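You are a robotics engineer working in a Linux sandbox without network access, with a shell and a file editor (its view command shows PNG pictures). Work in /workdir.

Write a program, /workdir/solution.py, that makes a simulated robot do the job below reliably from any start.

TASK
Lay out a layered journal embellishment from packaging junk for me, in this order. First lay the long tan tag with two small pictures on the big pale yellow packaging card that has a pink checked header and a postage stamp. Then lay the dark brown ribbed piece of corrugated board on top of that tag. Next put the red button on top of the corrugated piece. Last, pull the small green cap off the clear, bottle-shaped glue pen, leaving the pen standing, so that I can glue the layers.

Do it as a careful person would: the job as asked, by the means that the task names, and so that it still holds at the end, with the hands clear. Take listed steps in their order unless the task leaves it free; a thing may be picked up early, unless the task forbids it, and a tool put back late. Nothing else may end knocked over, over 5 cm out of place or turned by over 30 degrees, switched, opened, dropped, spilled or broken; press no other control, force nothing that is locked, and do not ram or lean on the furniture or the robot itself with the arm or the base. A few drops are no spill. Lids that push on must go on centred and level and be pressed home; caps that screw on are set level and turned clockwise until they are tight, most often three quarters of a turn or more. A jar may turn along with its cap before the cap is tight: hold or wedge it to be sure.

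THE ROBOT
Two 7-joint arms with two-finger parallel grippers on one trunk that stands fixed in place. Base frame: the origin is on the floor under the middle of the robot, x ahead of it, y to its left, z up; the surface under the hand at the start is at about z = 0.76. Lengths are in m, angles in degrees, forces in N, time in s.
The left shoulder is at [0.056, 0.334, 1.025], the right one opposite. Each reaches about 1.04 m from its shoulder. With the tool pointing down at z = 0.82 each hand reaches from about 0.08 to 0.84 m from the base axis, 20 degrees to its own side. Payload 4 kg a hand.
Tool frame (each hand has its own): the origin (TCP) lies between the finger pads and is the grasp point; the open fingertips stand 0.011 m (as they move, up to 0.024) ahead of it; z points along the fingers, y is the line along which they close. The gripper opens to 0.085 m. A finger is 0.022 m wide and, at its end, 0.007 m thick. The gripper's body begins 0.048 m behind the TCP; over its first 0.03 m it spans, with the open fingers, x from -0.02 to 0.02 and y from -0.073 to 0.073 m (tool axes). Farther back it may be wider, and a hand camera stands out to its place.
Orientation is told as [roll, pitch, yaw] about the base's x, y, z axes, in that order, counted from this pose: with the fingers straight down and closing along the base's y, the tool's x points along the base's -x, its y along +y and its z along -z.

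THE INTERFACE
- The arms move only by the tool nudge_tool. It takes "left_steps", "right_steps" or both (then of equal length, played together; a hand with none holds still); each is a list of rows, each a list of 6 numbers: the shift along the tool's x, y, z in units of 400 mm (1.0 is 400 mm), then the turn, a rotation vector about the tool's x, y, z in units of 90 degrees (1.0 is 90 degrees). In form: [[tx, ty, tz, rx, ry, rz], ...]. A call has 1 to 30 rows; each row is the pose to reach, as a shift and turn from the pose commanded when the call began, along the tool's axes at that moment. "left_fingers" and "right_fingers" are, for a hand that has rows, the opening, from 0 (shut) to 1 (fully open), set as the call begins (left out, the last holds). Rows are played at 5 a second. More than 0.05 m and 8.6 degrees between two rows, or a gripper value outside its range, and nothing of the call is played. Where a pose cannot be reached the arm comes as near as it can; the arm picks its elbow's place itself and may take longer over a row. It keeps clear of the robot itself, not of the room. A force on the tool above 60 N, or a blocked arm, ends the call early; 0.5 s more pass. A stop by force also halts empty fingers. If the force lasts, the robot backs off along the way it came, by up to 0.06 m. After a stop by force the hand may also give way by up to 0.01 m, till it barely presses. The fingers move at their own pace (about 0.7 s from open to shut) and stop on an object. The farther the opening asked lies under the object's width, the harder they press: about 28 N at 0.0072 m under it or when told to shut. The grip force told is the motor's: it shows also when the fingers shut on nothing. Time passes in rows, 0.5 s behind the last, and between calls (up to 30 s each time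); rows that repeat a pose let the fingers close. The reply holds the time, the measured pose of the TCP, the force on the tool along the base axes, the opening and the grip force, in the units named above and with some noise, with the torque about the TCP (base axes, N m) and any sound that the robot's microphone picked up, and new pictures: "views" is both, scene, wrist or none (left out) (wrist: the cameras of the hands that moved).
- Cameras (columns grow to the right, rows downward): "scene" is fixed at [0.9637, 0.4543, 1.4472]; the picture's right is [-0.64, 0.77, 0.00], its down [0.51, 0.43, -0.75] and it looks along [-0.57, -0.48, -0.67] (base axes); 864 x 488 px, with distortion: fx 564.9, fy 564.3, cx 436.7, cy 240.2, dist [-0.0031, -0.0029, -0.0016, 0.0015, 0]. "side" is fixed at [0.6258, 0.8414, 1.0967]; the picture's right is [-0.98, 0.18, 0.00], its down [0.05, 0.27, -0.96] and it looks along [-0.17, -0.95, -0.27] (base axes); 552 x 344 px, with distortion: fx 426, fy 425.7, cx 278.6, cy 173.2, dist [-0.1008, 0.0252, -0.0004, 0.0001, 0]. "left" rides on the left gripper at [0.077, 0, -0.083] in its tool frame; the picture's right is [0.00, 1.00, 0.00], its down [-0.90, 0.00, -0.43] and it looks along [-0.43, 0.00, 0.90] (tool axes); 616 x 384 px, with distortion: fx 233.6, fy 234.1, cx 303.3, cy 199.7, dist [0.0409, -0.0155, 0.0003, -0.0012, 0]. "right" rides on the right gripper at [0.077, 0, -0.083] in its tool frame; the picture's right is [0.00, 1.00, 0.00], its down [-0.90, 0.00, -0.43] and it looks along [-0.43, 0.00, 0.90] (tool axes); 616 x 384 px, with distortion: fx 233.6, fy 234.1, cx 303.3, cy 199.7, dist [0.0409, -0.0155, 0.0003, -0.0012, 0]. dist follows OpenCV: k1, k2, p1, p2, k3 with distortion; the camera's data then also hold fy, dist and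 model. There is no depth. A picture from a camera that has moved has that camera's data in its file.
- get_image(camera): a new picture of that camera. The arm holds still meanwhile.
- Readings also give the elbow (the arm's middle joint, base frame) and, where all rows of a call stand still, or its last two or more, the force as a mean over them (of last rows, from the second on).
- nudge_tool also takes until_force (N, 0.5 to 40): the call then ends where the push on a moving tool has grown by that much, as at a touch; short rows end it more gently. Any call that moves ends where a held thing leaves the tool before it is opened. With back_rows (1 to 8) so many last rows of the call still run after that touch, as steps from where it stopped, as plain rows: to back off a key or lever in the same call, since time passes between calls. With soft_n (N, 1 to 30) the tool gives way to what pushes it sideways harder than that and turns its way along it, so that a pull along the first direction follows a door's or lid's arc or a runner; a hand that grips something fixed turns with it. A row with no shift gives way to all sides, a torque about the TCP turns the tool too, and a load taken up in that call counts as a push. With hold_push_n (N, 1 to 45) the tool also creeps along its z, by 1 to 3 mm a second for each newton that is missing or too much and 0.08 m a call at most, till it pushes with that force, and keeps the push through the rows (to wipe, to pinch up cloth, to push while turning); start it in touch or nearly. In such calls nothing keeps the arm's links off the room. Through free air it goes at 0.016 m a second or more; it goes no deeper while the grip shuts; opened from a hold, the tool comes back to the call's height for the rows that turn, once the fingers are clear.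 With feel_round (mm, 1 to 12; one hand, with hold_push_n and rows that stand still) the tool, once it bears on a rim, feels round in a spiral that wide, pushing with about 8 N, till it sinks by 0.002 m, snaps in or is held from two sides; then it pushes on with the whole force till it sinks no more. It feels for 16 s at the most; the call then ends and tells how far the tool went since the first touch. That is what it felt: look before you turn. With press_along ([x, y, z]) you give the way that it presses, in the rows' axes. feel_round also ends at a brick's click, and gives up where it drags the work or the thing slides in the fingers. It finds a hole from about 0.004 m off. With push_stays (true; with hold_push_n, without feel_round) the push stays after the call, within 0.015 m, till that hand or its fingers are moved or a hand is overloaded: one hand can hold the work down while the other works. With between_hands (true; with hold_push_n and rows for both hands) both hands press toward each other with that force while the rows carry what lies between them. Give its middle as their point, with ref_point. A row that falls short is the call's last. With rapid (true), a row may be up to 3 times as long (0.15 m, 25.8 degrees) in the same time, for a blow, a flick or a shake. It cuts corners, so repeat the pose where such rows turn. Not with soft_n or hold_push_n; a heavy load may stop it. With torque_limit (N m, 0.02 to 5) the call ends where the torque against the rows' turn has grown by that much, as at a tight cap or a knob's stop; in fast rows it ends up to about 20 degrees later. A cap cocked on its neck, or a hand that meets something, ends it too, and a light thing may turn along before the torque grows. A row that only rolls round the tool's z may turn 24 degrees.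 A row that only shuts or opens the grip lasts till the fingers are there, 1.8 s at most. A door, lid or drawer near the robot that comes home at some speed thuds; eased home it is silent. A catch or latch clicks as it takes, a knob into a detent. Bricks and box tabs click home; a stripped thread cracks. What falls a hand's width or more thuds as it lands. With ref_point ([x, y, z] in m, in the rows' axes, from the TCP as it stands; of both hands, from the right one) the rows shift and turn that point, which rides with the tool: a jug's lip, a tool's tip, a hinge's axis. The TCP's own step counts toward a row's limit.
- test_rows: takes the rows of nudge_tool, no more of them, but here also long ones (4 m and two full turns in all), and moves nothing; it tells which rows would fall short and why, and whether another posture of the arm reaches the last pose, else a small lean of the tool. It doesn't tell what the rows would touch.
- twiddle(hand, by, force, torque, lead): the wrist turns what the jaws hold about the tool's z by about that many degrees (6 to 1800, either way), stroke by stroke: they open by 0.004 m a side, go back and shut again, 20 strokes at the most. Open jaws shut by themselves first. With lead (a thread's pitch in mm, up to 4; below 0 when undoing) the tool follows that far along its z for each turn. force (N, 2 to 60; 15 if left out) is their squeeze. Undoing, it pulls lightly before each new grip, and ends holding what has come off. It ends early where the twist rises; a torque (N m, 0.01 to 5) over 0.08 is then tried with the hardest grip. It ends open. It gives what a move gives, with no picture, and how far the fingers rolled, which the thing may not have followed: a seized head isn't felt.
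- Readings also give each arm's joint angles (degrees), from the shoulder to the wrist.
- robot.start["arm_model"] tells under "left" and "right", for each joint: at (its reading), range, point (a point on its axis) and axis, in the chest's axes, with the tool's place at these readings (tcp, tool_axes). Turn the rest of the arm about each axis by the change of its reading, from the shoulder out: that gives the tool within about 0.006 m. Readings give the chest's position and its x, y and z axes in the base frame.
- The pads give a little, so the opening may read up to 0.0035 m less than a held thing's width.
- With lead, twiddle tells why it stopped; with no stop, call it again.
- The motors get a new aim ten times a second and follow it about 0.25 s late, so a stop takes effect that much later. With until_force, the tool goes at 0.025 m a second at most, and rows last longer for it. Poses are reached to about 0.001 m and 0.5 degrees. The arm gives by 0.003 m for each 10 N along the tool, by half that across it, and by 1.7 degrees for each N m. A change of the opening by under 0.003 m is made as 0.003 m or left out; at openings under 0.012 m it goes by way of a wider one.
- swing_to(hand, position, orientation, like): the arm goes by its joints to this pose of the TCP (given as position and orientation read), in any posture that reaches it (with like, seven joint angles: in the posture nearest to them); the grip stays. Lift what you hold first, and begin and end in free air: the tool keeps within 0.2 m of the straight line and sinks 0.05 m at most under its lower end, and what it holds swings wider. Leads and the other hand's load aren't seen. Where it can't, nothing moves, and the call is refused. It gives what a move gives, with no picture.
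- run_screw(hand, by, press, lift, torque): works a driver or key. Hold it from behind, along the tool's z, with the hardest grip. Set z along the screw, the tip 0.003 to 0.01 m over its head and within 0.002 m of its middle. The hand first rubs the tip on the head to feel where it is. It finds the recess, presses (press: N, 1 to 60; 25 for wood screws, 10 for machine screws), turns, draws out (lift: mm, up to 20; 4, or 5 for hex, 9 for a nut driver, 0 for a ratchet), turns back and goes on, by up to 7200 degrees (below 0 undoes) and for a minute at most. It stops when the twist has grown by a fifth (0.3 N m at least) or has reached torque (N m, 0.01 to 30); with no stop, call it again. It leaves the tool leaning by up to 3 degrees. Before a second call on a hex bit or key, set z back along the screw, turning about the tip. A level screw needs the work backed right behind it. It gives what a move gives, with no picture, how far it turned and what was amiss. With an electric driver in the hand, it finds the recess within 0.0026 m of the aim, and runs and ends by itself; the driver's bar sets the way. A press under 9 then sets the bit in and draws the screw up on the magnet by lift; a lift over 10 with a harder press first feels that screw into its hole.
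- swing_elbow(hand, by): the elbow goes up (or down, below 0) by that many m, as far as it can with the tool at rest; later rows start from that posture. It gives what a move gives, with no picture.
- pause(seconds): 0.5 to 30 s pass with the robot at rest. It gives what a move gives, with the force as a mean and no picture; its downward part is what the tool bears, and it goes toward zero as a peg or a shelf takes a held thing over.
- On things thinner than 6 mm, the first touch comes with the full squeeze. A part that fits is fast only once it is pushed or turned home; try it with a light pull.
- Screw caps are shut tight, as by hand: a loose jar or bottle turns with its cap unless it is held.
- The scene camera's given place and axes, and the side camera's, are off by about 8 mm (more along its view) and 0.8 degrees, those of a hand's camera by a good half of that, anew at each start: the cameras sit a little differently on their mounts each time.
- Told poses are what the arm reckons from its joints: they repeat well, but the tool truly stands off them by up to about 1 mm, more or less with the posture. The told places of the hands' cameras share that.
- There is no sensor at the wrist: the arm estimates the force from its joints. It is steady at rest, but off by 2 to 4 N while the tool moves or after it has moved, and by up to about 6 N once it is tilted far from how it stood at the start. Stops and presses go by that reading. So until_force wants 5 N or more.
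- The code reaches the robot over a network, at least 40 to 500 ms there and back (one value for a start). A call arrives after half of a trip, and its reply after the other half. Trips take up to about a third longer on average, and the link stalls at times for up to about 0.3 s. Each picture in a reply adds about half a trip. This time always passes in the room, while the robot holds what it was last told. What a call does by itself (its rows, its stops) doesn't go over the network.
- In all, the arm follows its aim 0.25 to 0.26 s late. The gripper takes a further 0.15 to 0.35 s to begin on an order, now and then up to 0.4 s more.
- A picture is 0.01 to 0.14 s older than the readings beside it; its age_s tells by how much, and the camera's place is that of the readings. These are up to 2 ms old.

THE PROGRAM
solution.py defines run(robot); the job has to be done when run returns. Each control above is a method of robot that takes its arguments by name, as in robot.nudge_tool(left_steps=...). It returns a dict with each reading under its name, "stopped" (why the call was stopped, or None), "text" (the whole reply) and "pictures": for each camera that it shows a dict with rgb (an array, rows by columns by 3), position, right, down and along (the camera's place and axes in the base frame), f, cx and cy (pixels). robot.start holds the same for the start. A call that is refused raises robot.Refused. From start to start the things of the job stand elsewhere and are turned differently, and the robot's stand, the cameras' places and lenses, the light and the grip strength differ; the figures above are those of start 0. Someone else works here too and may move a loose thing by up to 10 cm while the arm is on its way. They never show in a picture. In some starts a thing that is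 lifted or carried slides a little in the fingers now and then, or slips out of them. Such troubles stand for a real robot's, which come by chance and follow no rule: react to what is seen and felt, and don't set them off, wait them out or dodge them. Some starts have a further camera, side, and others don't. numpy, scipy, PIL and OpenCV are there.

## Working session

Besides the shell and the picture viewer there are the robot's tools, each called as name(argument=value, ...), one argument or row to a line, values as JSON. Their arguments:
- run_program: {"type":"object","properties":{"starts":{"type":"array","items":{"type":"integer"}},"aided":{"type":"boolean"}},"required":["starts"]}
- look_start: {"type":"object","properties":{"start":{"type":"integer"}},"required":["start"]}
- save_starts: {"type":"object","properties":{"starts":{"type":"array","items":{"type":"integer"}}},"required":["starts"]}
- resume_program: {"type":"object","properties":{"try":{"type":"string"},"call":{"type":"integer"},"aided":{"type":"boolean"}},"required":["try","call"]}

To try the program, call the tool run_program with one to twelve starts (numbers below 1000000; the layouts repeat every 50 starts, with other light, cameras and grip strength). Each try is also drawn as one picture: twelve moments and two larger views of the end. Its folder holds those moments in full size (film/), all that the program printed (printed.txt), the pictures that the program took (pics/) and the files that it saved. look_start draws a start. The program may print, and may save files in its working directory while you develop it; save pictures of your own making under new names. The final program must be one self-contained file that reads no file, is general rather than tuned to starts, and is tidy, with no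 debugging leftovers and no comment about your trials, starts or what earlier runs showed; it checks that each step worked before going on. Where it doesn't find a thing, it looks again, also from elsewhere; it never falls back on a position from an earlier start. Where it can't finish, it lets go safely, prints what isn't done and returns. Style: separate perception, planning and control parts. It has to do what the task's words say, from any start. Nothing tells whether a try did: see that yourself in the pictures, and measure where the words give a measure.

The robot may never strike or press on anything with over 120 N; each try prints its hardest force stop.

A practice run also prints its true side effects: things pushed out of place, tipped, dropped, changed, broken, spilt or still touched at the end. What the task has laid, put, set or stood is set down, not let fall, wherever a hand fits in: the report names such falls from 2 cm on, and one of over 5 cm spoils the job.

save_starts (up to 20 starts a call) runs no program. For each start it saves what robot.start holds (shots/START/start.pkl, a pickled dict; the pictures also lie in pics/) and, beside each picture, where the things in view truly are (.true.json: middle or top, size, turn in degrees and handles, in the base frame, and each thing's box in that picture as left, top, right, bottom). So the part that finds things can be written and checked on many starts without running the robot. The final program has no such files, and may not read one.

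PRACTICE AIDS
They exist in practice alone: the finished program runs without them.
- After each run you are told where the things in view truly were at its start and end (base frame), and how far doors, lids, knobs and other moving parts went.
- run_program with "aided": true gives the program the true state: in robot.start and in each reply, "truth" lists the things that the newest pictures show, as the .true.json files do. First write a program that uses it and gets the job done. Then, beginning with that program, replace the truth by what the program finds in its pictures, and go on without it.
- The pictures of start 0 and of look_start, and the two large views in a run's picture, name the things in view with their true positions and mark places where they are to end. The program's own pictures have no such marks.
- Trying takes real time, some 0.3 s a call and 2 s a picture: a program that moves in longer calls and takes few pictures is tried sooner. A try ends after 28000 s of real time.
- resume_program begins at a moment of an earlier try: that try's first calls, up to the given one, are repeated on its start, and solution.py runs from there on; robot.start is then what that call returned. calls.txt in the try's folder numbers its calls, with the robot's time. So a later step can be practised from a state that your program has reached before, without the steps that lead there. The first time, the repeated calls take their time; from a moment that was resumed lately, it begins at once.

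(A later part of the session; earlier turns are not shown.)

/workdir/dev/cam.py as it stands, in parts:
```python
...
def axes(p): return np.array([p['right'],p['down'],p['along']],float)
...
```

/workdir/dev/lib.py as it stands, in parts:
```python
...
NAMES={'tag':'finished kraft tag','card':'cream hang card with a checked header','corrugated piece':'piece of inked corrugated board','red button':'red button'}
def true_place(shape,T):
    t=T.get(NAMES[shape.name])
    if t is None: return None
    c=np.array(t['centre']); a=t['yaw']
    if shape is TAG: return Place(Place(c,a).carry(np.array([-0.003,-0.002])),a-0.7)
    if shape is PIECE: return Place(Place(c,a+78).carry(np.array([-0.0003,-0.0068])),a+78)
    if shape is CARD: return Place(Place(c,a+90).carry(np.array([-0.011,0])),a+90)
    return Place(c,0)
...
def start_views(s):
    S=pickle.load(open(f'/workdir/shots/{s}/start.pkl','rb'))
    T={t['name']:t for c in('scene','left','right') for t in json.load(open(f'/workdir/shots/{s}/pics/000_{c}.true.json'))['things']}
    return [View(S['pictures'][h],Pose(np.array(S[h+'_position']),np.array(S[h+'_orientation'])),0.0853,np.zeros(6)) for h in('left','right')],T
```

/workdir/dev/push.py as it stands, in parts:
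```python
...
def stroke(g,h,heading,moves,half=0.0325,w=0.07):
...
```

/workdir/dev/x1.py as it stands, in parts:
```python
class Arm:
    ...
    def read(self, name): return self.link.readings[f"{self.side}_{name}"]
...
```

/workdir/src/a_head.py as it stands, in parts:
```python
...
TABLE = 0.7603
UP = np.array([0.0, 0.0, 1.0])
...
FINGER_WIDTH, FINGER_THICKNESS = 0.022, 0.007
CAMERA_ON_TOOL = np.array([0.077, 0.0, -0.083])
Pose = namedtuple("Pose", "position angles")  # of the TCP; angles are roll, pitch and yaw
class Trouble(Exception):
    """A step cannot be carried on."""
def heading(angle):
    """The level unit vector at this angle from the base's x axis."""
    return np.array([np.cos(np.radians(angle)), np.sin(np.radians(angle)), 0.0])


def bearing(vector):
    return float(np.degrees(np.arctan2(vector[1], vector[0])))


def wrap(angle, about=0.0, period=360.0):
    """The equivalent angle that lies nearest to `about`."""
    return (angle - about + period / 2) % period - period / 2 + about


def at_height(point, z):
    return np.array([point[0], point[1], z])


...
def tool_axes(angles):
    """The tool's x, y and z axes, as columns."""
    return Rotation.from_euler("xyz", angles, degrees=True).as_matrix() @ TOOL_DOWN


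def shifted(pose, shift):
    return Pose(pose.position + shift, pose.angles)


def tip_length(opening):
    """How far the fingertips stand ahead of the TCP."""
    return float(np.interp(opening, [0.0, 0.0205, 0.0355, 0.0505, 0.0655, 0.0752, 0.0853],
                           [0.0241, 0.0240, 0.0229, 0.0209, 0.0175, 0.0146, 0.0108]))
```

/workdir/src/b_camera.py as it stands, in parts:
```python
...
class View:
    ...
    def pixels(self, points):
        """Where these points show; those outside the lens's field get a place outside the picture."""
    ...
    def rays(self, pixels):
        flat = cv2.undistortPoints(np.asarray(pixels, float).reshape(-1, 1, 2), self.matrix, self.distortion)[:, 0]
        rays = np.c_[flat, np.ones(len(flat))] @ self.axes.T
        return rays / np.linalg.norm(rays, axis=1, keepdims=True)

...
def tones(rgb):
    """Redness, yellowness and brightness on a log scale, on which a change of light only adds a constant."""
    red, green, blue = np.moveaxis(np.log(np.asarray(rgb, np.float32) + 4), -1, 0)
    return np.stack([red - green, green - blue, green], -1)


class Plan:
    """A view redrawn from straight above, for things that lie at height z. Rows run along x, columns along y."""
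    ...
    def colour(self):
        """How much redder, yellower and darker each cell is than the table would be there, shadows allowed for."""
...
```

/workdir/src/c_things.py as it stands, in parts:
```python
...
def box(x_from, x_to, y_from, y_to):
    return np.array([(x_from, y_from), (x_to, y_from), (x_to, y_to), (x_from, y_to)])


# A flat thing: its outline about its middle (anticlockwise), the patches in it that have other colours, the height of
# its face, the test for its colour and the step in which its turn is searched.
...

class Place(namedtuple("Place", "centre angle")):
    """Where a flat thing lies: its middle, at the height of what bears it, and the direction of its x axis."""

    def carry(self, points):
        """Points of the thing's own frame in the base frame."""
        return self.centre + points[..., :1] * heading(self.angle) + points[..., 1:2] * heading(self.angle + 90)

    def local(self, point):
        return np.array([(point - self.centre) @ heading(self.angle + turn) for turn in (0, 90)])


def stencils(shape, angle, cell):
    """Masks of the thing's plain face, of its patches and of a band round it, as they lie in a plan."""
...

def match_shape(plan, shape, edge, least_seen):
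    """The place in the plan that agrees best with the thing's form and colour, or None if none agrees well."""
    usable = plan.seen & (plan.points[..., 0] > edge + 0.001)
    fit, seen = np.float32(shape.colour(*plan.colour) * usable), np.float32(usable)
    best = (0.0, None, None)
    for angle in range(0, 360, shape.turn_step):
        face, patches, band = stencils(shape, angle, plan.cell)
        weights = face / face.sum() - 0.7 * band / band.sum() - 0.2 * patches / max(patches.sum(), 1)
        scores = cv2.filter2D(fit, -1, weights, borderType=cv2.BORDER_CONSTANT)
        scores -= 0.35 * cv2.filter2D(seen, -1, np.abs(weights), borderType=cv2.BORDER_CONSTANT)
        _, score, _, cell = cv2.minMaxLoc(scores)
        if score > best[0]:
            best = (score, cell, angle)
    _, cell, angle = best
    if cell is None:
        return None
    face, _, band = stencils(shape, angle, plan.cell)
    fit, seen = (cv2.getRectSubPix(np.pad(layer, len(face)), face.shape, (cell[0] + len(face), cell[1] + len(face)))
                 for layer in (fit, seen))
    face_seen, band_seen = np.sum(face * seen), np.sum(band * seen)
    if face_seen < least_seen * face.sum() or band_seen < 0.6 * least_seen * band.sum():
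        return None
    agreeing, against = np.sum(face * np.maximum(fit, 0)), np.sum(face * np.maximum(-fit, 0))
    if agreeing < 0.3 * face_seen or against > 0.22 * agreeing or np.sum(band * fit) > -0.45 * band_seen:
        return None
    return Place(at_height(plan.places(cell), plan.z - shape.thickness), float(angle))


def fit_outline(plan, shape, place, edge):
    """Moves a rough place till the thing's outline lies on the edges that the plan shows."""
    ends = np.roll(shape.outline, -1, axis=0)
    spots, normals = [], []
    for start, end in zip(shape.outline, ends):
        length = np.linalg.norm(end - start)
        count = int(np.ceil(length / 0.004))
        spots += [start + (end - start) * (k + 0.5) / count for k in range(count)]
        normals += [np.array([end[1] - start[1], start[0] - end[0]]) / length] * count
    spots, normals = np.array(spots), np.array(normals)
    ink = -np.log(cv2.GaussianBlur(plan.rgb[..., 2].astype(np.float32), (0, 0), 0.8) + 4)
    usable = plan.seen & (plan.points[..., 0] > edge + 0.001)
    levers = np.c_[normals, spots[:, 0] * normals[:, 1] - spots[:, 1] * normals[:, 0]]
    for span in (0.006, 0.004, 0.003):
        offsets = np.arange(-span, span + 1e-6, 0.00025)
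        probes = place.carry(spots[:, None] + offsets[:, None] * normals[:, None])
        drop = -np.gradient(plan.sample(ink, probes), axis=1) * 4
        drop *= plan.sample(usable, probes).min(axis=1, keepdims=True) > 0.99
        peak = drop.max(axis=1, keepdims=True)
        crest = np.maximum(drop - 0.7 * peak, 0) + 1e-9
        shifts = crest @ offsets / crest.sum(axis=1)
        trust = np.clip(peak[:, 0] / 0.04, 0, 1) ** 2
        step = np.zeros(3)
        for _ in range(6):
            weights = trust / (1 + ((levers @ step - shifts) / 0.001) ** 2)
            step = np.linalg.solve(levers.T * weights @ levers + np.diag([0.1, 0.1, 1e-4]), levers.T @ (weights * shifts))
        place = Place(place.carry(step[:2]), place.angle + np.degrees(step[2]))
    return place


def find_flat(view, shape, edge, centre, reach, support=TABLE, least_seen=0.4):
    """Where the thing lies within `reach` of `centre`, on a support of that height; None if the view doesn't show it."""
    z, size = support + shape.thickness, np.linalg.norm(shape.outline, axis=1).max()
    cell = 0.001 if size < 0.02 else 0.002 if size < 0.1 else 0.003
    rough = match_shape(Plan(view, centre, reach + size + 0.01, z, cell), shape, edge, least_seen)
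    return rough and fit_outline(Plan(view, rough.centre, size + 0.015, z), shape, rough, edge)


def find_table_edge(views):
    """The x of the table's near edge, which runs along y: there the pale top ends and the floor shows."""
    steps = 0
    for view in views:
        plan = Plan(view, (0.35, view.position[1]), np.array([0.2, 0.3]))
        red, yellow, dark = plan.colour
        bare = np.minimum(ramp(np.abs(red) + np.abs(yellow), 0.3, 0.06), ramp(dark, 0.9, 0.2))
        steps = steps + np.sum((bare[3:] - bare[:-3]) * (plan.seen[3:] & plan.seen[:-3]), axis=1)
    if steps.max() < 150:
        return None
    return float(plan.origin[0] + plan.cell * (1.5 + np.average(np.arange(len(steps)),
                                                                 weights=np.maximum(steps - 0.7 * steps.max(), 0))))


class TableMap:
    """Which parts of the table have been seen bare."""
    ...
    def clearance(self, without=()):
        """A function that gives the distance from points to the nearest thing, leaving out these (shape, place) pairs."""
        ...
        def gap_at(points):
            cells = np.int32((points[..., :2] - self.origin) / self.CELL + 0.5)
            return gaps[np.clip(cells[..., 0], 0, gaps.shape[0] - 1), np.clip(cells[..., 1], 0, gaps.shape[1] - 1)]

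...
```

```bash
cd /workdir; python3 - <<'EOF'
import re
s=open('src/c_things.py').read()
a=s.index('def match_shape'); b=s.index('def fit_outline')
s=s[:a]+'''def match_shape(plan, shape, edge, least_seen):
    """The place in the plan that agrees best with the thing's form and colour, and how well; or None."""
    usable = plan.seen & (plan.points[..., 0] > edge + 0.001)
    fit, seen = np.float32(shape.colour(*plan.colour) * usable), np.float32(usable)
    best, cell, angle = 0.0, None, None
    for turn in shape.turns:
        face, patches, band = stencils(shape, turn, plan.cell)
        weights = face / face.sum() - 0.7 * band / band.sum() - 0.2 * patches / max(patches.sum(), 1)
        scores = cv2.filter2D(fit, -1, weights, borderType=cv2.BORDER_CONSTANT)
        scores -= 0.35 * cv2.filter2D(seen, -1, np.abs(weights), borderType=cv2.BORDER_CONSTANT)
        _, score, _, peak = cv2.minMaxLoc(scores)
        if score > best:
            best, cell, angle = score, peak, turn
    if cell is None:
        return None
    face, _, band = stencils(shape, angle, plan.cell)
    size = len(face)
    fit, seen, on_table = (np.pad(layer, size // 2)[cell[1]:cell[1] + size, cell[0]:cell[0] + size]
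                           for layer in (fit, seen, np.float32(plan.points[..., 0] > edge)))
    face_seen, band_seen = np.sum(face * seen), np.sum(band * seen)
    if face_seen < max(least_seen * np.sum(face * on_table), 0.3 * face.sum()):
        return None
    if band_seen < 0.8 * least_seen * np.sum(band * on_table) or np.sum(band * fit) > -0.45 * band_seen:
        return None
    agreeing, against = np.sum(face * np.maximum(fit, 0)), np.sum(face * np.maximum(-fit, 0))
    if agreeing < shape.least_shown * face_seen or against > 0.2 * agreeing:
        return None
    return best, Place(at_height(plan.places(cell), plan.z - shape.thickness), float(angle))


'''+s[b:]
a=s.index('def find_flat'); b=s.index('def find_table_edge')
s=s[:a]+'''def find_flat(views, shape, edge, centre, reach, least_seen):
    """Where the thing lies within `reach` of `centre` and at its height; None if no view shows that share of it."""
    z, size = centre[2] + shape.thickness, np.linalg.norm(shape.outline, axis=1).max()
    cell = float(np.interp(size, [0.01, 0.05, 0.11], [0.0013, 0.002, 0.004]))
    matches = [(match_shape(Plan(view, centre, reach + size + 0.01, z, cell), shape, edge, least_seen), view)
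               for view in views]
    matches = [(*match, view) for match, view in matches if match]
    if not matches:
        return None
    _, rough, view = max(matches, key=lambda match: match[0])
    return fit_outline(Plan(view, rough.centre, size + 0.015, z), shape, rough, edge)


'''+s[b:]
a=s.index('# A flat thing'); b=s.index('class Place')
s=s[:a]+'''# A flat thing: its outline about its middle (anticlockwise), the patches in it that have other colours, its thickness,
# the test for its colour, the share of its face that must show that colour and the turns in which it is looked for.
Shape = namedtuple("Shape", "name outline patches thickness colour least_shown turns")

TAG_HALF_LENGTH, TAG_HALF_WIDTH = 0.071, 0.0312
CARD_HALF_LENGTH, CARD_HALF_WIDTH = 0.095, 0.0625  # of the yellow part
TAG = Shape("tag", box(-TAG_HALF_LENGTH, TAG_HALF_LENGTH, -TAG_HALF_WIDTH, TAG_HALF_WIDTH),
            [box(-0.02, 0.016, -0.023, 0.012), box(0.026, 0.07, -0.023, 0.012), box(0.036, 0.07, 0.012, 0.029)],
            0.001, is_tan, 0.35, range(0, 360, 6))
CARD = Shape("card", box(-CARD_HALF_LENGTH, CARD_HALF_LENGTH, -CARD_HALF_WIDTH, CARD_HALF_WIDTH), [],
             0.002, is_yellow, 0.4, range(-90, 90, 4))
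PIECE = Shape("corrugated piece", np.array([(-0.041, -0.0237), (0.0495, -0.009), (0.052, 0.0088), (-0.034, 0.0228)]), [],
              0.0025, is_brown, 0.6, range(0, 360, 8))
BUTTON = Shape("red button", 0.008 * np.array([heading(angle)[:2] for angle in range(0, 360, 30)]), [],
               0.0025, is_red, 0.7, [0])


'''+s[b:]
s+='''def green_spots(view):
    """The bright green patches in a view, each as its ray and its apparent width in radians."""
    red, yellow, light = np.moveaxis(tones(cv2.GaussianBlur(view.rgb, (0, 0), 0.7)) - view.table_tone, -1, 0)
    green = np.uint8((red < -0.38) & (yellow > 0.06) & (light > -1.1)) & view.unhidden
    _, labels, stats, middles = cv2.connectedComponentsWithStats(cv2.morphologyEx(green, cv2.MORPH_CLOSE, None))
    spots = []
    for label, (stat, middle) in enumerate(zip(stats, middles)):
        if label and stat[cv2.CC_STAT_AREA] >= 25 and np.percentile(light[labels == label], 75) > -0.75:
            ray = view.rays(middle)[0]
            spots.append((ray, np.sqrt(stat[cv2.CC_STAT_AREA] * (ray @ view.axes[:, 2]) ** 3) / view.matrix[0, 0]))
    return spots


def find_cap(views):
    """The middle of the green cap on the standing pen, from the two views that fix it best; or None."""
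    best, cap = 0.0, None
    sights = [(view.position, *spot) for view in views for spot in green_spots(view)]
    for pair in combinations(sights, 2):
        spread = np.linalg.norm(np.cross(pair[0][1], pair[1][1]))
        if spread < 0.25 or np.linalg.norm(pair[0][0] - pair[1][0]) < 0.04:
            continue
        across = [np.eye(3) - np.outer(ray, ray) for _, ray, _ in pair]
        point = np.linalg.solve(sum(across), sum(m @ origin for m, (origin, _, _) in zip(across, pair)))
        miss = np.linalg.norm(across[0] @ (point - pair[0][0]))
        sized = all(0.009 < width * (point - origin) @ ray < 0.021 for origin, ray, width in pair)
        if sized and miss < 0.004 and abs(point[2] - TABLE - CAP_HEIGHT) < 0.015 and spread / (miss + 0.002) > best:
            best, cap = spread / (miss + 0.002), point
    return cap


def shows_green_at(view, point):
    offset = point - view.position
    return any(np.linalg.norm(np.cross(ray, offset)) < 0.008 for ray, _ in green_spots(view))


def likeness(first, second, foot, top):
    """How alike two views from about one place show an upright thing between these points, from -1 to 1."""
    across = heading(bearing(foot - first.position) + 90) * np.linspace(-0.022, 0.022, 44)[:, None]
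    points = np.linspace(foot, top, 100)[:, None] + across
    a, b = (cv2.remap(view.rgb, view.pixels(points).astype(np.float32), None, cv2.INTER_AREA) for view in (first, second))
    return float(cv2.matchTemplate(b, a[4:-4, 6:-6], cv2.TM_CCOEFF_NORMED).max())


'''
s=s.replace('''               0.0025, is_red, 0.7, [0])
''','''               0.0025, is_red, 0.7, [0])
CAP_HEIGHT = 0.11  # of the cap's middle over the pen's foot
''')
open('src/c_things.py','w').write(s)
EOF
cat > src/d_planning.py <<'EOF'
# ======================================================================================================================
# Planning
# ======================================================================================================================

SIGN = {"left": 1, "right": -1}
WRIST_LENGTH, LONGEST_REACH, SHORTEST_REACH = 0.31, 0.72, 0.27  # the reaches are from shoulder to wrist
WIDEST_TURN = 150  # of the hand about the vertical, either way from the middle of the last joint's range


def shoulder(side):
    return np.array([0.056, 0.334 * SIGN[side], 1.025])


def in_reach(side, pose):
    wrist = pose.position - WRIST_LENGTH * tool_axes(pose.angles)[:, 2]
    return SHORTEST_REACH < np.linalg.norm(wrist - shoulder(side)) < LONGEST_REACH


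def easiest_yaw(side, points):
    """The yaw at which the last joint is in the middle of its range: the camera is on the far side of the hand."""
    away = np.asarray(points)[..., :2] - shoulder(side)[:2]
    return np.degrees(np.arctan2(away[..., 1], away[..., 0])) + 180 * SIGN[side]


def downward_pose(side, target, yaw, tool_point):
    """The pose that puts a point of the tool frame on the target, leaning outward only as far as the reach demands."""
    easiest = easiest_yaw(side, target)
    yaw = np.clip(wrap(yaw, easiest), easiest - WIDEST_TURN, easiest + WIDEST_TURN)
    for lean in range(0, 32):
        angles = np.array([*(lean * heading(easiest - yaw)[1::-1] * (-1, 1)), yaw])
        pose = Pose(target - tool_axes(angles) @ tool_point, angles)
        if in_reach(side, pose):
            return pose
    raise Trouble(f"the {side} hand cannot reach {np.round(target, 2)}")


def tips_pose(side, target, yaw, opening):
    return downward_pose(side, target, yaw, UP * tip_length(opening))


def look_pose(side, target, yaw, height):
    """Has the target in the part of the picture that the fingers leave free, from a camera that high over it."""
    return downward_pose(side, at_height(target, TABLE), yaw, CAMERA_ON_TOOL + height * np.array([-0.14, 0, 1]))


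def reaches_upright(side, points):
    distance = np.linalg.norm(np.asarray(points)[..., :2] - shoulder(side)[:2], axis=-1)
    return (distance > SHORTEST_REACH + 0.01) & (distance < LONGEST_REACH - 0.01)


def nearest_side(point):
    return "left" if point[1] > 0.05 else "right"


# ---- Sliding the tag: it is too thin to pinch off the table, so it is pushed till one end stands over the edge. ----

# Both fingers push against one side of the tag; `course` holds the tag's x, y and the direction of the push, step by step.
Stroke = namedtuple("Stroke", "side course lead opening")
# How far the fingers' middle is behind the tag's, their opening, the turns per metre that the tag follows, and a cost.
Push = namedtuple("Push", "quarter_turns lead opening bends cost")

PUSHES = [Push(turns, TAG_HALF_WIDTH + FINGER_WIDTH / 2, 0.066, (0, -380, 380, -750, 750), 1.0) for turns in (1, 3)] + \
         [Push(turns, TAG_HALF_LENGTH + FINGER_WIDTH / 2, 0.04, (0, -300, 300), 1.3) for turns in (0, 2)]
PUSH_STEP, PUSH_STEPS, RUN_UP = 0.006, 32, 0.006
GRIP_OFFSET, DEEPEST_GRIP, SHALLOWEST_GRIP = 0.012, 0.02, 0.014  # aside of the tag's axis, and in from its end


def level(angles):
    return np.stack([np.cos(np.radians(angles)), np.sin(np.radians(angles))], -1)


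def overhang_depth(tag, edge):
    """How far the lower finger can go in under the tag's near end before it meets the table's edge."""
    angle = np.radians(wrap(tag.angle, 0, 180))
    beyond = edge - 0.002 - tag.centre[0] + (GRIP_OFFSET - FINGER_WIDTH / 2) * abs(np.sin(angle))
    return TAG_HALF_LENGTH + beyond / max(np.cos(angle), 0.1)


def ready_to_grip(tag, edge):
    """The right hand comes from beyond the edge and at a slant, which keeps its wrist clear of the trunk."""
    return (-54 < wrap(tag.angle, 0, 180) < -35 and -0.3 < tag.centre[1] < -0.05
            and overhang_depth(tag, edge) > SHALLOWEST_GRIP)


def at_the_edge(states, edge):
    """The tag's places that a push aims for: well inside what is ready to grip, and safe from tipping over the edge."""
    inside, angle = states[..., 0] - edge, wrap(states[..., 2], 0, 180)
    return (np.abs(inside - 0.027) < 0.004) & (np.abs(angle + 44) < 4) & (np.abs(states[..., 1] + 0.175) < 0.1)


def courses(states, push, bend):
    """Where the tag goes from each state (x, y, angle), step by step, under a push that bends so much."""
    turned = bend * PUSH_STEP * np.arange(PUSH_STEPS + 1)
    turned = turned[np.abs(turned) < 100]
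    directions = states[:, 2:] + 90 * push.quarter_turns + turned
    moves = np.cumsum(PUSH_STEP * level((directions[:, 1:] + directions[:, :-1]) / 2), axis=1)
    places = states[:, None, :2] + np.pad(moves, ((0, 0), (1, 0), (0, 0)))
    return np.concatenate([places, directions[..., None]], -1)


def tag_gap(course, push, gap_at):
    """The tag's distance from other things all along courses."""
    along, across = (level(course[..., 2] - 90 * push.quarter_turns + turn) for turn in (0, 90))
    spots = [(x, y) for x in np.linspace(-1, 1, 7) for y in (-1, 1)] + [(x, y) for x in (-1, 1) for y in (-0.33, 0.33)]
    return np.minimum.reduce([gap_at(course[..., :2] + x * TAG_HALF_LENGTH * along + y * TAG_HALF_WIDTH * across)
                              for x, y in spots])


def possible_steps(course, push, edge, gap_at, margin, depth):
    """For each hand, how far it can follow the courses: a mask of the steps, and the cost of the stroke so far."""
    ahead, aside = level(course[..., 2]), level(course[..., 2] + 90) * (push.opening + FINGER_THICKNESS) / 2
    hand = course[..., :2] - push.lead * ahead
    gap = tag_gap(course, push, gap_at)
    free = (gap > np.minimum(margin, gap[:, :1] - 0.002)) & (course[..., 0] > np.minimum(edge + 0.02, course[:, :1, 0] - 1e-4))
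    for finger in (hand + aside, hand - aside):
        for spot in (finger, finger - (RUN_UP + 0.008) * ahead):
            free &= (gap_at(spot) > margin / 2 + 0.008) & (spot[..., 0] > edge + 0.004) & (spot[..., 0] < edge + depth)
    for side in ("right", "left"):
        easiest = easiest_yaw(side, hand)
        middle = course.shape[1] // 3
        yaw = course[..., 2] - course[:, middle:middle + 1, 2]
        yaw += wrap(course[:, middle:middle + 1, 2], easiest[:, :1], 180)
        able = free & reaches_upright(side, hand) & (np.abs(yaw - easiest) < WIDEST_TURN) & (SIGN[side] * hand[..., 1] > -0.16)
        yield side, np.logical_and.accumulate(able, axis=1)


def plan_push(tag, edge, gap_at, goal):
    """The first of the fewest strokes that bring the tag to a goal state past the other things; or None."""
    for margin, depth in ((0.018, 0.255), (0.008, 0.255), (0.008, 1.0)):
        states, costs, firsts = np.array([[*tag.centre[:2], tag.angle]]), np.zeros(1), np.array([-1])
        strokes, visited = [], np.zeros(0, int)
        for _ in range(4):
            reached = []
            for push, bend in ((push, bend) for push in PUSHES for bend in push.bends):
                course = courses(states, push, bend)
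                taken = np.zeros(course.shape[:2], bool)
                taken[:, 0] = True
                for side, able in possible_steps(course, push, edge, gap_at, margin, depth):
                    rows, steps = np.nonzero(able & ~taken)
                    taken |= able
                    first = firsts[rows]
                    if firsts[0] < 0:
                        first = len(strokes) + np.arange(len(steps))
                        strokes += [Stroke(side, course[0, :step + 1], push.lead, push.opening) for step in steps]
                    cost = costs[rows] + push.cost + 0.2 * (side == "left") + steps * PUSH_STEP * (2 + abs(bend) / 300)
                    reached.append((course[rows, steps] - (0, 0, 90 * push.quarter_turns), cost, first))
            states, costs, firsts = (np.concatenate(part) for part in zip(*reached))
            done = goal(states)
            if done.any():
                return strokes[firsts[done][np.argmin(costs[done])]]
            order = np.argsort(costs)
            cells = (np.round(states[order] % (9, 9, 180) / (0.008, 0.012, 5)) @ (100000, 100, 1)).astype(int)
            cells, unique = np.unique(cells, return_index=True)
            keep = order[unique[~np.isin(cells, visited)]]
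            states, costs, firsts, visited = states[keep], costs[keep], firsts[keep], np.union1d(visited, cells)
            if not len(states):
                break
    return None


def stroke_poses(stroke, tag):
    """The hand's poses for a stroke, fitted to where the tag now is, with the fingertips at the table's height."""
    start = stroke.course[0]
    turn = wrap(tag.angle - start[2], 0, 90)
    middles = Place(at_height(tag.centre, TABLE), turn).carry(stroke.course[:, :2] - start[:2])
    directions = stroke.course[:, 2] + turn
    hands = [middles[0] - (stroke.lead + RUN_UP) * heading(directions[0])]
    hands += [middle - stroke.lead * heading(direction) for middle, direction in zip(middles, directions)]
    halfway = directions[len(directions) // 2]
    yaws = np.r_[directions[0], directions] - halfway + wrap(halfway, easiest_yaw(stroke.side, hands[0]), 180)
    return [Pose(hand + UP * tip_length(stroke.opening), np.array([0, 0, yaw])) for hand, yaw in zip(hands, yaws)]


# ---- Holding the tag by its faces: the right hand points along it and a little down, one finger above the other. ----

TAG_SLOPE, RELEASE_SLOPE = 20, 40


def tag_grip_pose(end, direction, slope, depth):
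    """The pose in which the fingers reach `depth` past the tag's near end, whose middle is at `end`."""
    angles = np.array([slope - 90, 0, direction + 90])
    along = tool_axes(angles)[:, 2]
    return Pose(end - GRIP_OFFSET * heading(direction + 90) + (depth - tip_length(0.002)) * along, angles)


def near_end(far_end, direction, rise):
    """The middle of the tag's near end when that is `rise` higher than the far one."""
    return far_end - np.sqrt((2 * TAG_HALF_LENGTH) ** 2 - rise ** 2) * heading(direction) + rise * UP


def raised_tag_pose(far_end, direction, depth, slope=TAG_SLOPE):
    rise = 2 * TAG_HALF_LENGTH * np.sin(np.radians(slope))
    return tag_grip_pose(near_end(far_end, direction, rise), direction, TAG_SLOPE, depth)


def tag_lowering_poses(far_end, direction, depth, opening):
    """With the far end at rest, the lower finger brings the near end down as far as the hand fits under it."""
    highest = 2 * TAG_HALF_LENGTH * np.sin(np.radians(TAG_SLOPE)) - opening / 2
    lowest = 0.002 + FINGER_THICKNESS * np.cos(np.radians(RELEASE_SLOPE)) + depth * np.sin(np.radians(RELEASE_SLOPE))
    poses = []
    for slope, rise in np.linspace((TAG_SLOPE, highest), (RELEASE_SLOPE, lowest), 12):
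        pose = tag_grip_pose(near_end(far_end, direction, rise), direction, slope, depth)
        poses.append(shifted(pose, np.cross(tool_axes(pose.angles)[:, 2], heading(direction + 90)) * opening / 2))
    return poses


def tag_landing(card):
    """Where the tag's far end goes on the card, short of the stamp, and the direction from which it is laid."""
    direction = np.clip(wrap(card.angle, 0, 180), -25, 30)
    return card.centre + (TAG_HALF_LENGTH - 0.008) * heading(direction) + CARD.thickness * UP, direction


# ---- Pinching the piece and the button from above. ----

# The opening to come down with, the thing's width between the fingers, and the openings to try in turn till it is held.
Pinch = namedtuple("Pinch", "opening width squeezes")
PINCHES = {PIECE.name: Pinch(0.052, 0.037, (0.033,)), BUTTON.name: Pinch(0.034, 0.016, (0.009,))}


def pinch_yaw(side, shape, place, edge, gap_at):
    """The hand's yaw for a pinch: across the piece; round the button, where the fingers have most room."""
    easiest = easiest_yaw(side, place.centre)
    if shape is PIECE:
        return wrap(place.angle, easiest, 180)
    yaws = easiest + np.arange(-90, 91, 10)
    spread = (PINCHES[shape.name].opening + FINGER_THICKNESS) / 2
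    spots = np.array([place.centre[:2] + x * level(yaws) + y * level(yaws + 90)
                      for x in (-0.01, 0, 0.01) for y in (-spread, spread)])
    room = np.minimum(gap_at(spots), 0.016 + spots[..., 0] - edge).min(axis=0)
    return yaws[np.argmax(np.minimum(room, 0.025) - 5e-5 * np.abs(yaws - easiest))]


def free_spot(edge, gap_at, near, room, sides):
    """The bare place on the table nearest to `near` that has this much room and that these hands reach."""
    spots = np.stack(np.meshgrid(edge + np.arange(0.07, 0.25, 0.01), np.arange(-0.3, 0.4, 0.01)), -1).reshape(-1, 2)
    fit = np.logical_and.reduce([gap_at(spots) > room] + [reaches_upright(side, spots) for side in sides])
    if not fit.any():
        raise Trouble("the table has no free place")
    return at_height(spots[fit][np.argmin(np.linalg.norm(spots[fit] - near[:2], axis=1))], TABLE)


def lies_on(place, shape, support, margin):
    """Whether the middle of a thing is at least `margin` inside the outline of its support."""
    return cv2.pointPolygonTest(np.float32(shape.outline), tuple(support.local(place.centre)), True) > margin


# ---- The pen: the left hand holds its body from the side and the right hand takes the cap from above the other side. ----

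def slanted_pose(side, target, directions, slope, short):
    """Points at the target from the first of these directions that is in reach, camera up, stopping `short` of it."""
    for direction in directions:
        angles = np.array([0, 90 - slope, direction + 180 * SIGN[side]])
        pose = Pose(target - short * tool_axes(angles)[:, 2], angles)
        if in_reach(side, pose):
            return pose
    raise Trouble(f"the {side} hand cannot reach the pen")


def pen_hold_pose(cap):
    return slanted_pose("left", cap - 0.047 * UP, (-60, -50, -40, -30), 20, 0.005)


def cap_grip_pose(cap):
    return slanted_pose("right", cap + 0.004 * UP, (55, 45, 35, 25), 45, 0.017)


def backed_off(pose, distance, rise=0.0):
    """The same pose, this far back along the tool and this much higher."""
    return shifted(pose, rise * UP - distance * tool_axes(pose.angles)[:, 2])


EOF
cat > dev/t_plan.py <<'EOF'
exec(open('/workdir/dev/lib.py').read())
print(tool_axes(np.array([20-90,0,45])))
from base import side
print(side(-45,20,-1))
for lean_test in ('left','right'):
    p=downward_pose(lean_test,np.array([0.8,0.1,0.76]),100,np.array([0,0,.02])); print(p,tool_axes(p.angles)[:,2])
for s in range(30):
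    views,T=start_views(s); edge=T[NAMES['card']]['centre'][0]-0.377
    M=TableMap(edge); P=M.origin+np.stack(np.meshgrid(np.arange(M.bare.shape[0]),np.arange(M.bare.shape[1]),indexing='ij'),-1)*M.CELL
    M.bare=(P[...,0]<edge+0.31)&(np.abs(P[...,1])<0.55)&~((P[...,0]>edge+0.27)&(P[...,1]>0.03))
    b=np.uint8(M.bare)
    for sh in(PIECE,BUTTON):
        cv2.fillPoly(b,[np.int32((true_place(sh,T).carry(sh.outline)[:,1::-1]-M.origin[::-1])/M.CELL)],0)
    M.bare=b>0; gap=M.clearance(); tag=true_place(TAG,T); line='%2d d=%.3f y=%.2f a=%4.0f '%(s,tag.centre[0]-edge,tag.centre[1],wrap(tag.angle,0,180)); t=time.process_time()
    for k in range(6):
        if ready_to_grip(tag,edge): line+='ready'; break
        st=plan_push(tag,edge,gap,lambda S:at_the_edge(S,edge))
        if st is None: line+='NONE'; break
        e=st.course[-1]; turn=e[2]-st.course[0,2]; tag=Place(np.r_[e[:2],TABLE],tag.angle+turn)
        line+='[%s %s h%d %dmm %+d°] '%(st.side[0],'S' if st.opening<0.05 else 'L',wrap(st.course[0,2]),6*(len(st.course)-1),turn)
    print(line,'%.1fs'%(time.process_time()-t))
EOF
python3 dev/t_plan.py
```

```text
[[-0.7071 -0.2418  0.6645]
 [-0.7071  0.2418 -0.6645]
 [ 0.     -0.9397 -0.342 ]]
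[[-0.7071 -0.2418  0.6645]
 [-0.7071  0.2418 -0.6645]
 [-0.     -0.9397 -0.342 ]]
Pose(position=array([0.7964, 0.1011, 0.7796]), angles=array([ -9.7607,   5.0723, 100.    ])) [ 0.1821 -0.0564 -0.9817]
Pose(position=array([0.7924, 0.0958, 0.778 ]), angles=array([ -24.392 ,   -9.0018, -260.    ])) [ 0.382   0.212  -0.8995]
 0 d=0.079 y=-0.17 a= -25 [r S h155 60mm -18°] ready 0.0s
 1 d=0.187 y=-0.18 a= -31 [r L h-120 138mm -52°] [r L h-173 54mm +40°] ready 0.3s
 2 d=0.059 y=-0.16 a= -14 [r L h-103 72mm -27°] ready 0.0s
 3 d=0.163 y=-0.30 a=  62 [r L h152 30mm -22°] [r L h129 126mm +94°] ready 0.5s
 4 d=0.072 y=-0.16 a=  13 [r L h-76 72mm -54°] [r L h-130 42mm +0°] ready 0.2s
 5 d=0.068 y=-0.23 a=  36 [r L h126 48mm -36°] [r L h-89 60mm -45°] ready 0.3s
 6 d=0.092 y=0.04 a=  59 [r L h149 48mm -36°] [r L h-66 180mm -68°] ready 0.5s
 7 d=0.132 y=-0.20 a=  55 [r L h-34 30mm +22°] [r L h167 144mm +54°] ready 0.4s
 8 d=0.211 y=-0.16 a=  73 [r S h73 30mm +9°] [r S h-97 174mm +0°] [r L h172 60mm -45°] [r L h127 132mm +99°] ready 5.7s
 9 d=0.082 y=-0.27 a=  88 [r S h88 150mm +45°] ready 0.1s
10 d=0.105 y=-0.20 a= -34 [r L h-123 66mm -25°] [r L h-148 36mm +13°] ready 0.4s
11 d=0.186 y=-0.14 a= -46 [r L h-135 90mm -34°] [r L h-169 90mm +34°] ready 0.3s
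12 d=0.089 y=-0.21 a=  21 [r L h111 60mm -22°] [r L h-91 120mm -45°] ready 0.4s
13 d=0.071 y=-0.23 a= -44 [r S h136 60mm +0°] ready 0.1s
14 d=0.148 y=-0.24 a=  69 [r L h159 42mm +0°] [r L h159 84mm +63°] ready 0.5s
15 d=0.127 y=-0.12 a=  52 [r L h142 108mm +81°] ready 0.0s
16 d=0.129 y=-0.13 a=  84 [r S h-95 72mm +21°] [r L h-164 78mm +0°] [r L h-164 36mm +27°] ready 25.7s
17 d=0.036 y=-0.35 a= -76 NONE 2.5s
18 d=0.064 y=-0.12 a=  28 [r L h118 66mm -25°] [r L h-86 60mm -45°] ready 0.3s
19 d=0.133 y=-0.29 a=  74 [r L h164 78mm +58°] [r S h132 48mm +0°] ready 0.6s
20 d=0.084 y=-0.30 a=  51 [r L h141 90mm -67°] [r L h-106 66mm -25°] ready 0.5s
21 d=0.115 y=0.01 a=   6 [r L h-83 66mm -49°] [r L h-133 96mm +0°] ready 0.5s
22 d=0.111 y=-0.22 a=  -1 [r L h89 60mm -45°] [r L h-135 144mm +0°] ready 0.6s
23 d=0.220 y=-0.04 a=  78 [r L h-11 12mm +4°] [r L h172 132mm +50°] [r L h-136 108mm +0°] ready 4.3s
24 d=0.055 y=-0.07 a=  -4 [r L h-93 42mm -31°] ready 0.4s
25 d=0.063 y=-0.36 a= -15 [r L h75 42mm -31°] [r S h133 78mm +0°] ready 0.4s
26 d=0.060 y=-0.26 a= -47 [r S h133 48mm +0°] ready 0.1s
27 d=0.184 y=-0.40 a=  14 [r L h104 126mm +94°] [r S h108 102mm +30°] ready 0.4s
28 d=0.211 y=-0.13 a= -47 [r L h-136 66mm -49°] [r L h173 132mm +50°] ready 1.1s
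29 d=0.160 y=-0.29 a= -48 [r L h-137 84mm +0°] [r S h132 102mm +0°] ready 0.5s
```

```bash
cd /workdir; python3 - <<'EOF'
exec(open('/workdir/dev/lib.py').read())
for s in (8,16,17):
    views,T=start_views(s); edge=T[NAMES['card']]['centre'][0]-0.377
    print(s,round(edge,3),[true_place(sh,T) for sh in(TAG,PIECE,BUTTON)])
EOF
```

```text
8 0.4 [Place(centre=array([ 0.6109, -0.1646,  0.761 ]), angle=-106.7), Place(centre=array([0.6126, 0.0542, 0.761 ]), angle=-1.0), Place(centre=array([0.615, 0.253, 0.761]), angle=0)]
16 0.35 [Place(centre=array([ 0.4787, -0.1312,  0.761 ]), angle=84.3), Place(centre=array([0.4198, 0.2305, 0.761 ]), angle=88.0), Place(centre=array([ 0.395, -0.122,  0.761]), angle=0)]
17 0.35 [Place(centre=array([ 0.3863, -0.3486,  0.761 ]), angle=-75.7), Place(centre=array([ 0.5891, -0.0689,  0.761 ]), angle=67.0), Place(centre=array([0.401, 0.172, 0.761]), angle=0)]
```

```bash
cd /workdir; python3 - <<'EOF'
exec(open('/workdir/dev/lib.py').read())
edge=0.35; gap=lambda P: np.full(P.shape[:-1],0.1)
S=np.array([[0.3863,-0.3486,-75.7]])
for push in PUSHES:
    for bend in push.bends:
        c=courses(S,push,bend)
        print(push.quarter_turns,bend,[(side,int(able.sum())) for side,able in possible_steps(c,push,edge,gap,0.018,0.255)],c[0,-1])
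st=plan_push(Place(np.array([0.3863,-0.3486,0.76]),-75.7),edge,gap,lambda S:at_the_edge(S,edge)); print(st and st.course[[0,-1]])
EOF
```

```text
1 0 [('right', 0), ('left', 0)] [ 0.5724 -0.3012 14.3   ]
1 -380 [('right', 0), ('left', 0)] [  0.5523  -0.4163 -58.66  ]
1 380 [('right', 0), ('left', 0)] [ 0.4997 -0.2097 87.26  ]
1 -750 [('right', 0), ('left', 0)] [  0.4813  -0.4156 -84.7   ]
1 750 [('right', 0), ('left', 0)] [  0.4376  -0.2443 113.3   ]
3 0 [('right', 3), ('left', 0)] [  0.2002  -0.396  194.3   ]
3 -380 [('right', 3), ('left', 0)] [  0.2203  -0.2809 121.34  ]
3 380 [('right', 3), ('left', 0)] [  0.2729  -0.4875 267.26  ]
3 -750 [('right', 3), ('left', 0)] [ 0.2913 -0.2816 95.3   ]
3 750 [('right', 3), ('left', 0)] [  0.335   -0.4529 293.3   ]
0 0 [('right', 0), ('left', 0)] [  0.4337  -0.5347 -75.7   ]
0 -300 [('right', 0), ('left', 0)] [   0.3402   -0.5268 -133.3   ]
0 300 [('right', 0), ('left', 0)] [  0.512  -0.483 -18.1  ]
2 0 [('right', 11), ('left', 0)] [  0.3389  -0.1625 104.3   ]
2 -300 [('right', 9), ('left', 0)] [ 0.4324 -0.1704 46.7   ]
2 300 [('right', 8), ('left', 0)] [  0.2606  -0.2142 161.9   ]
None
```

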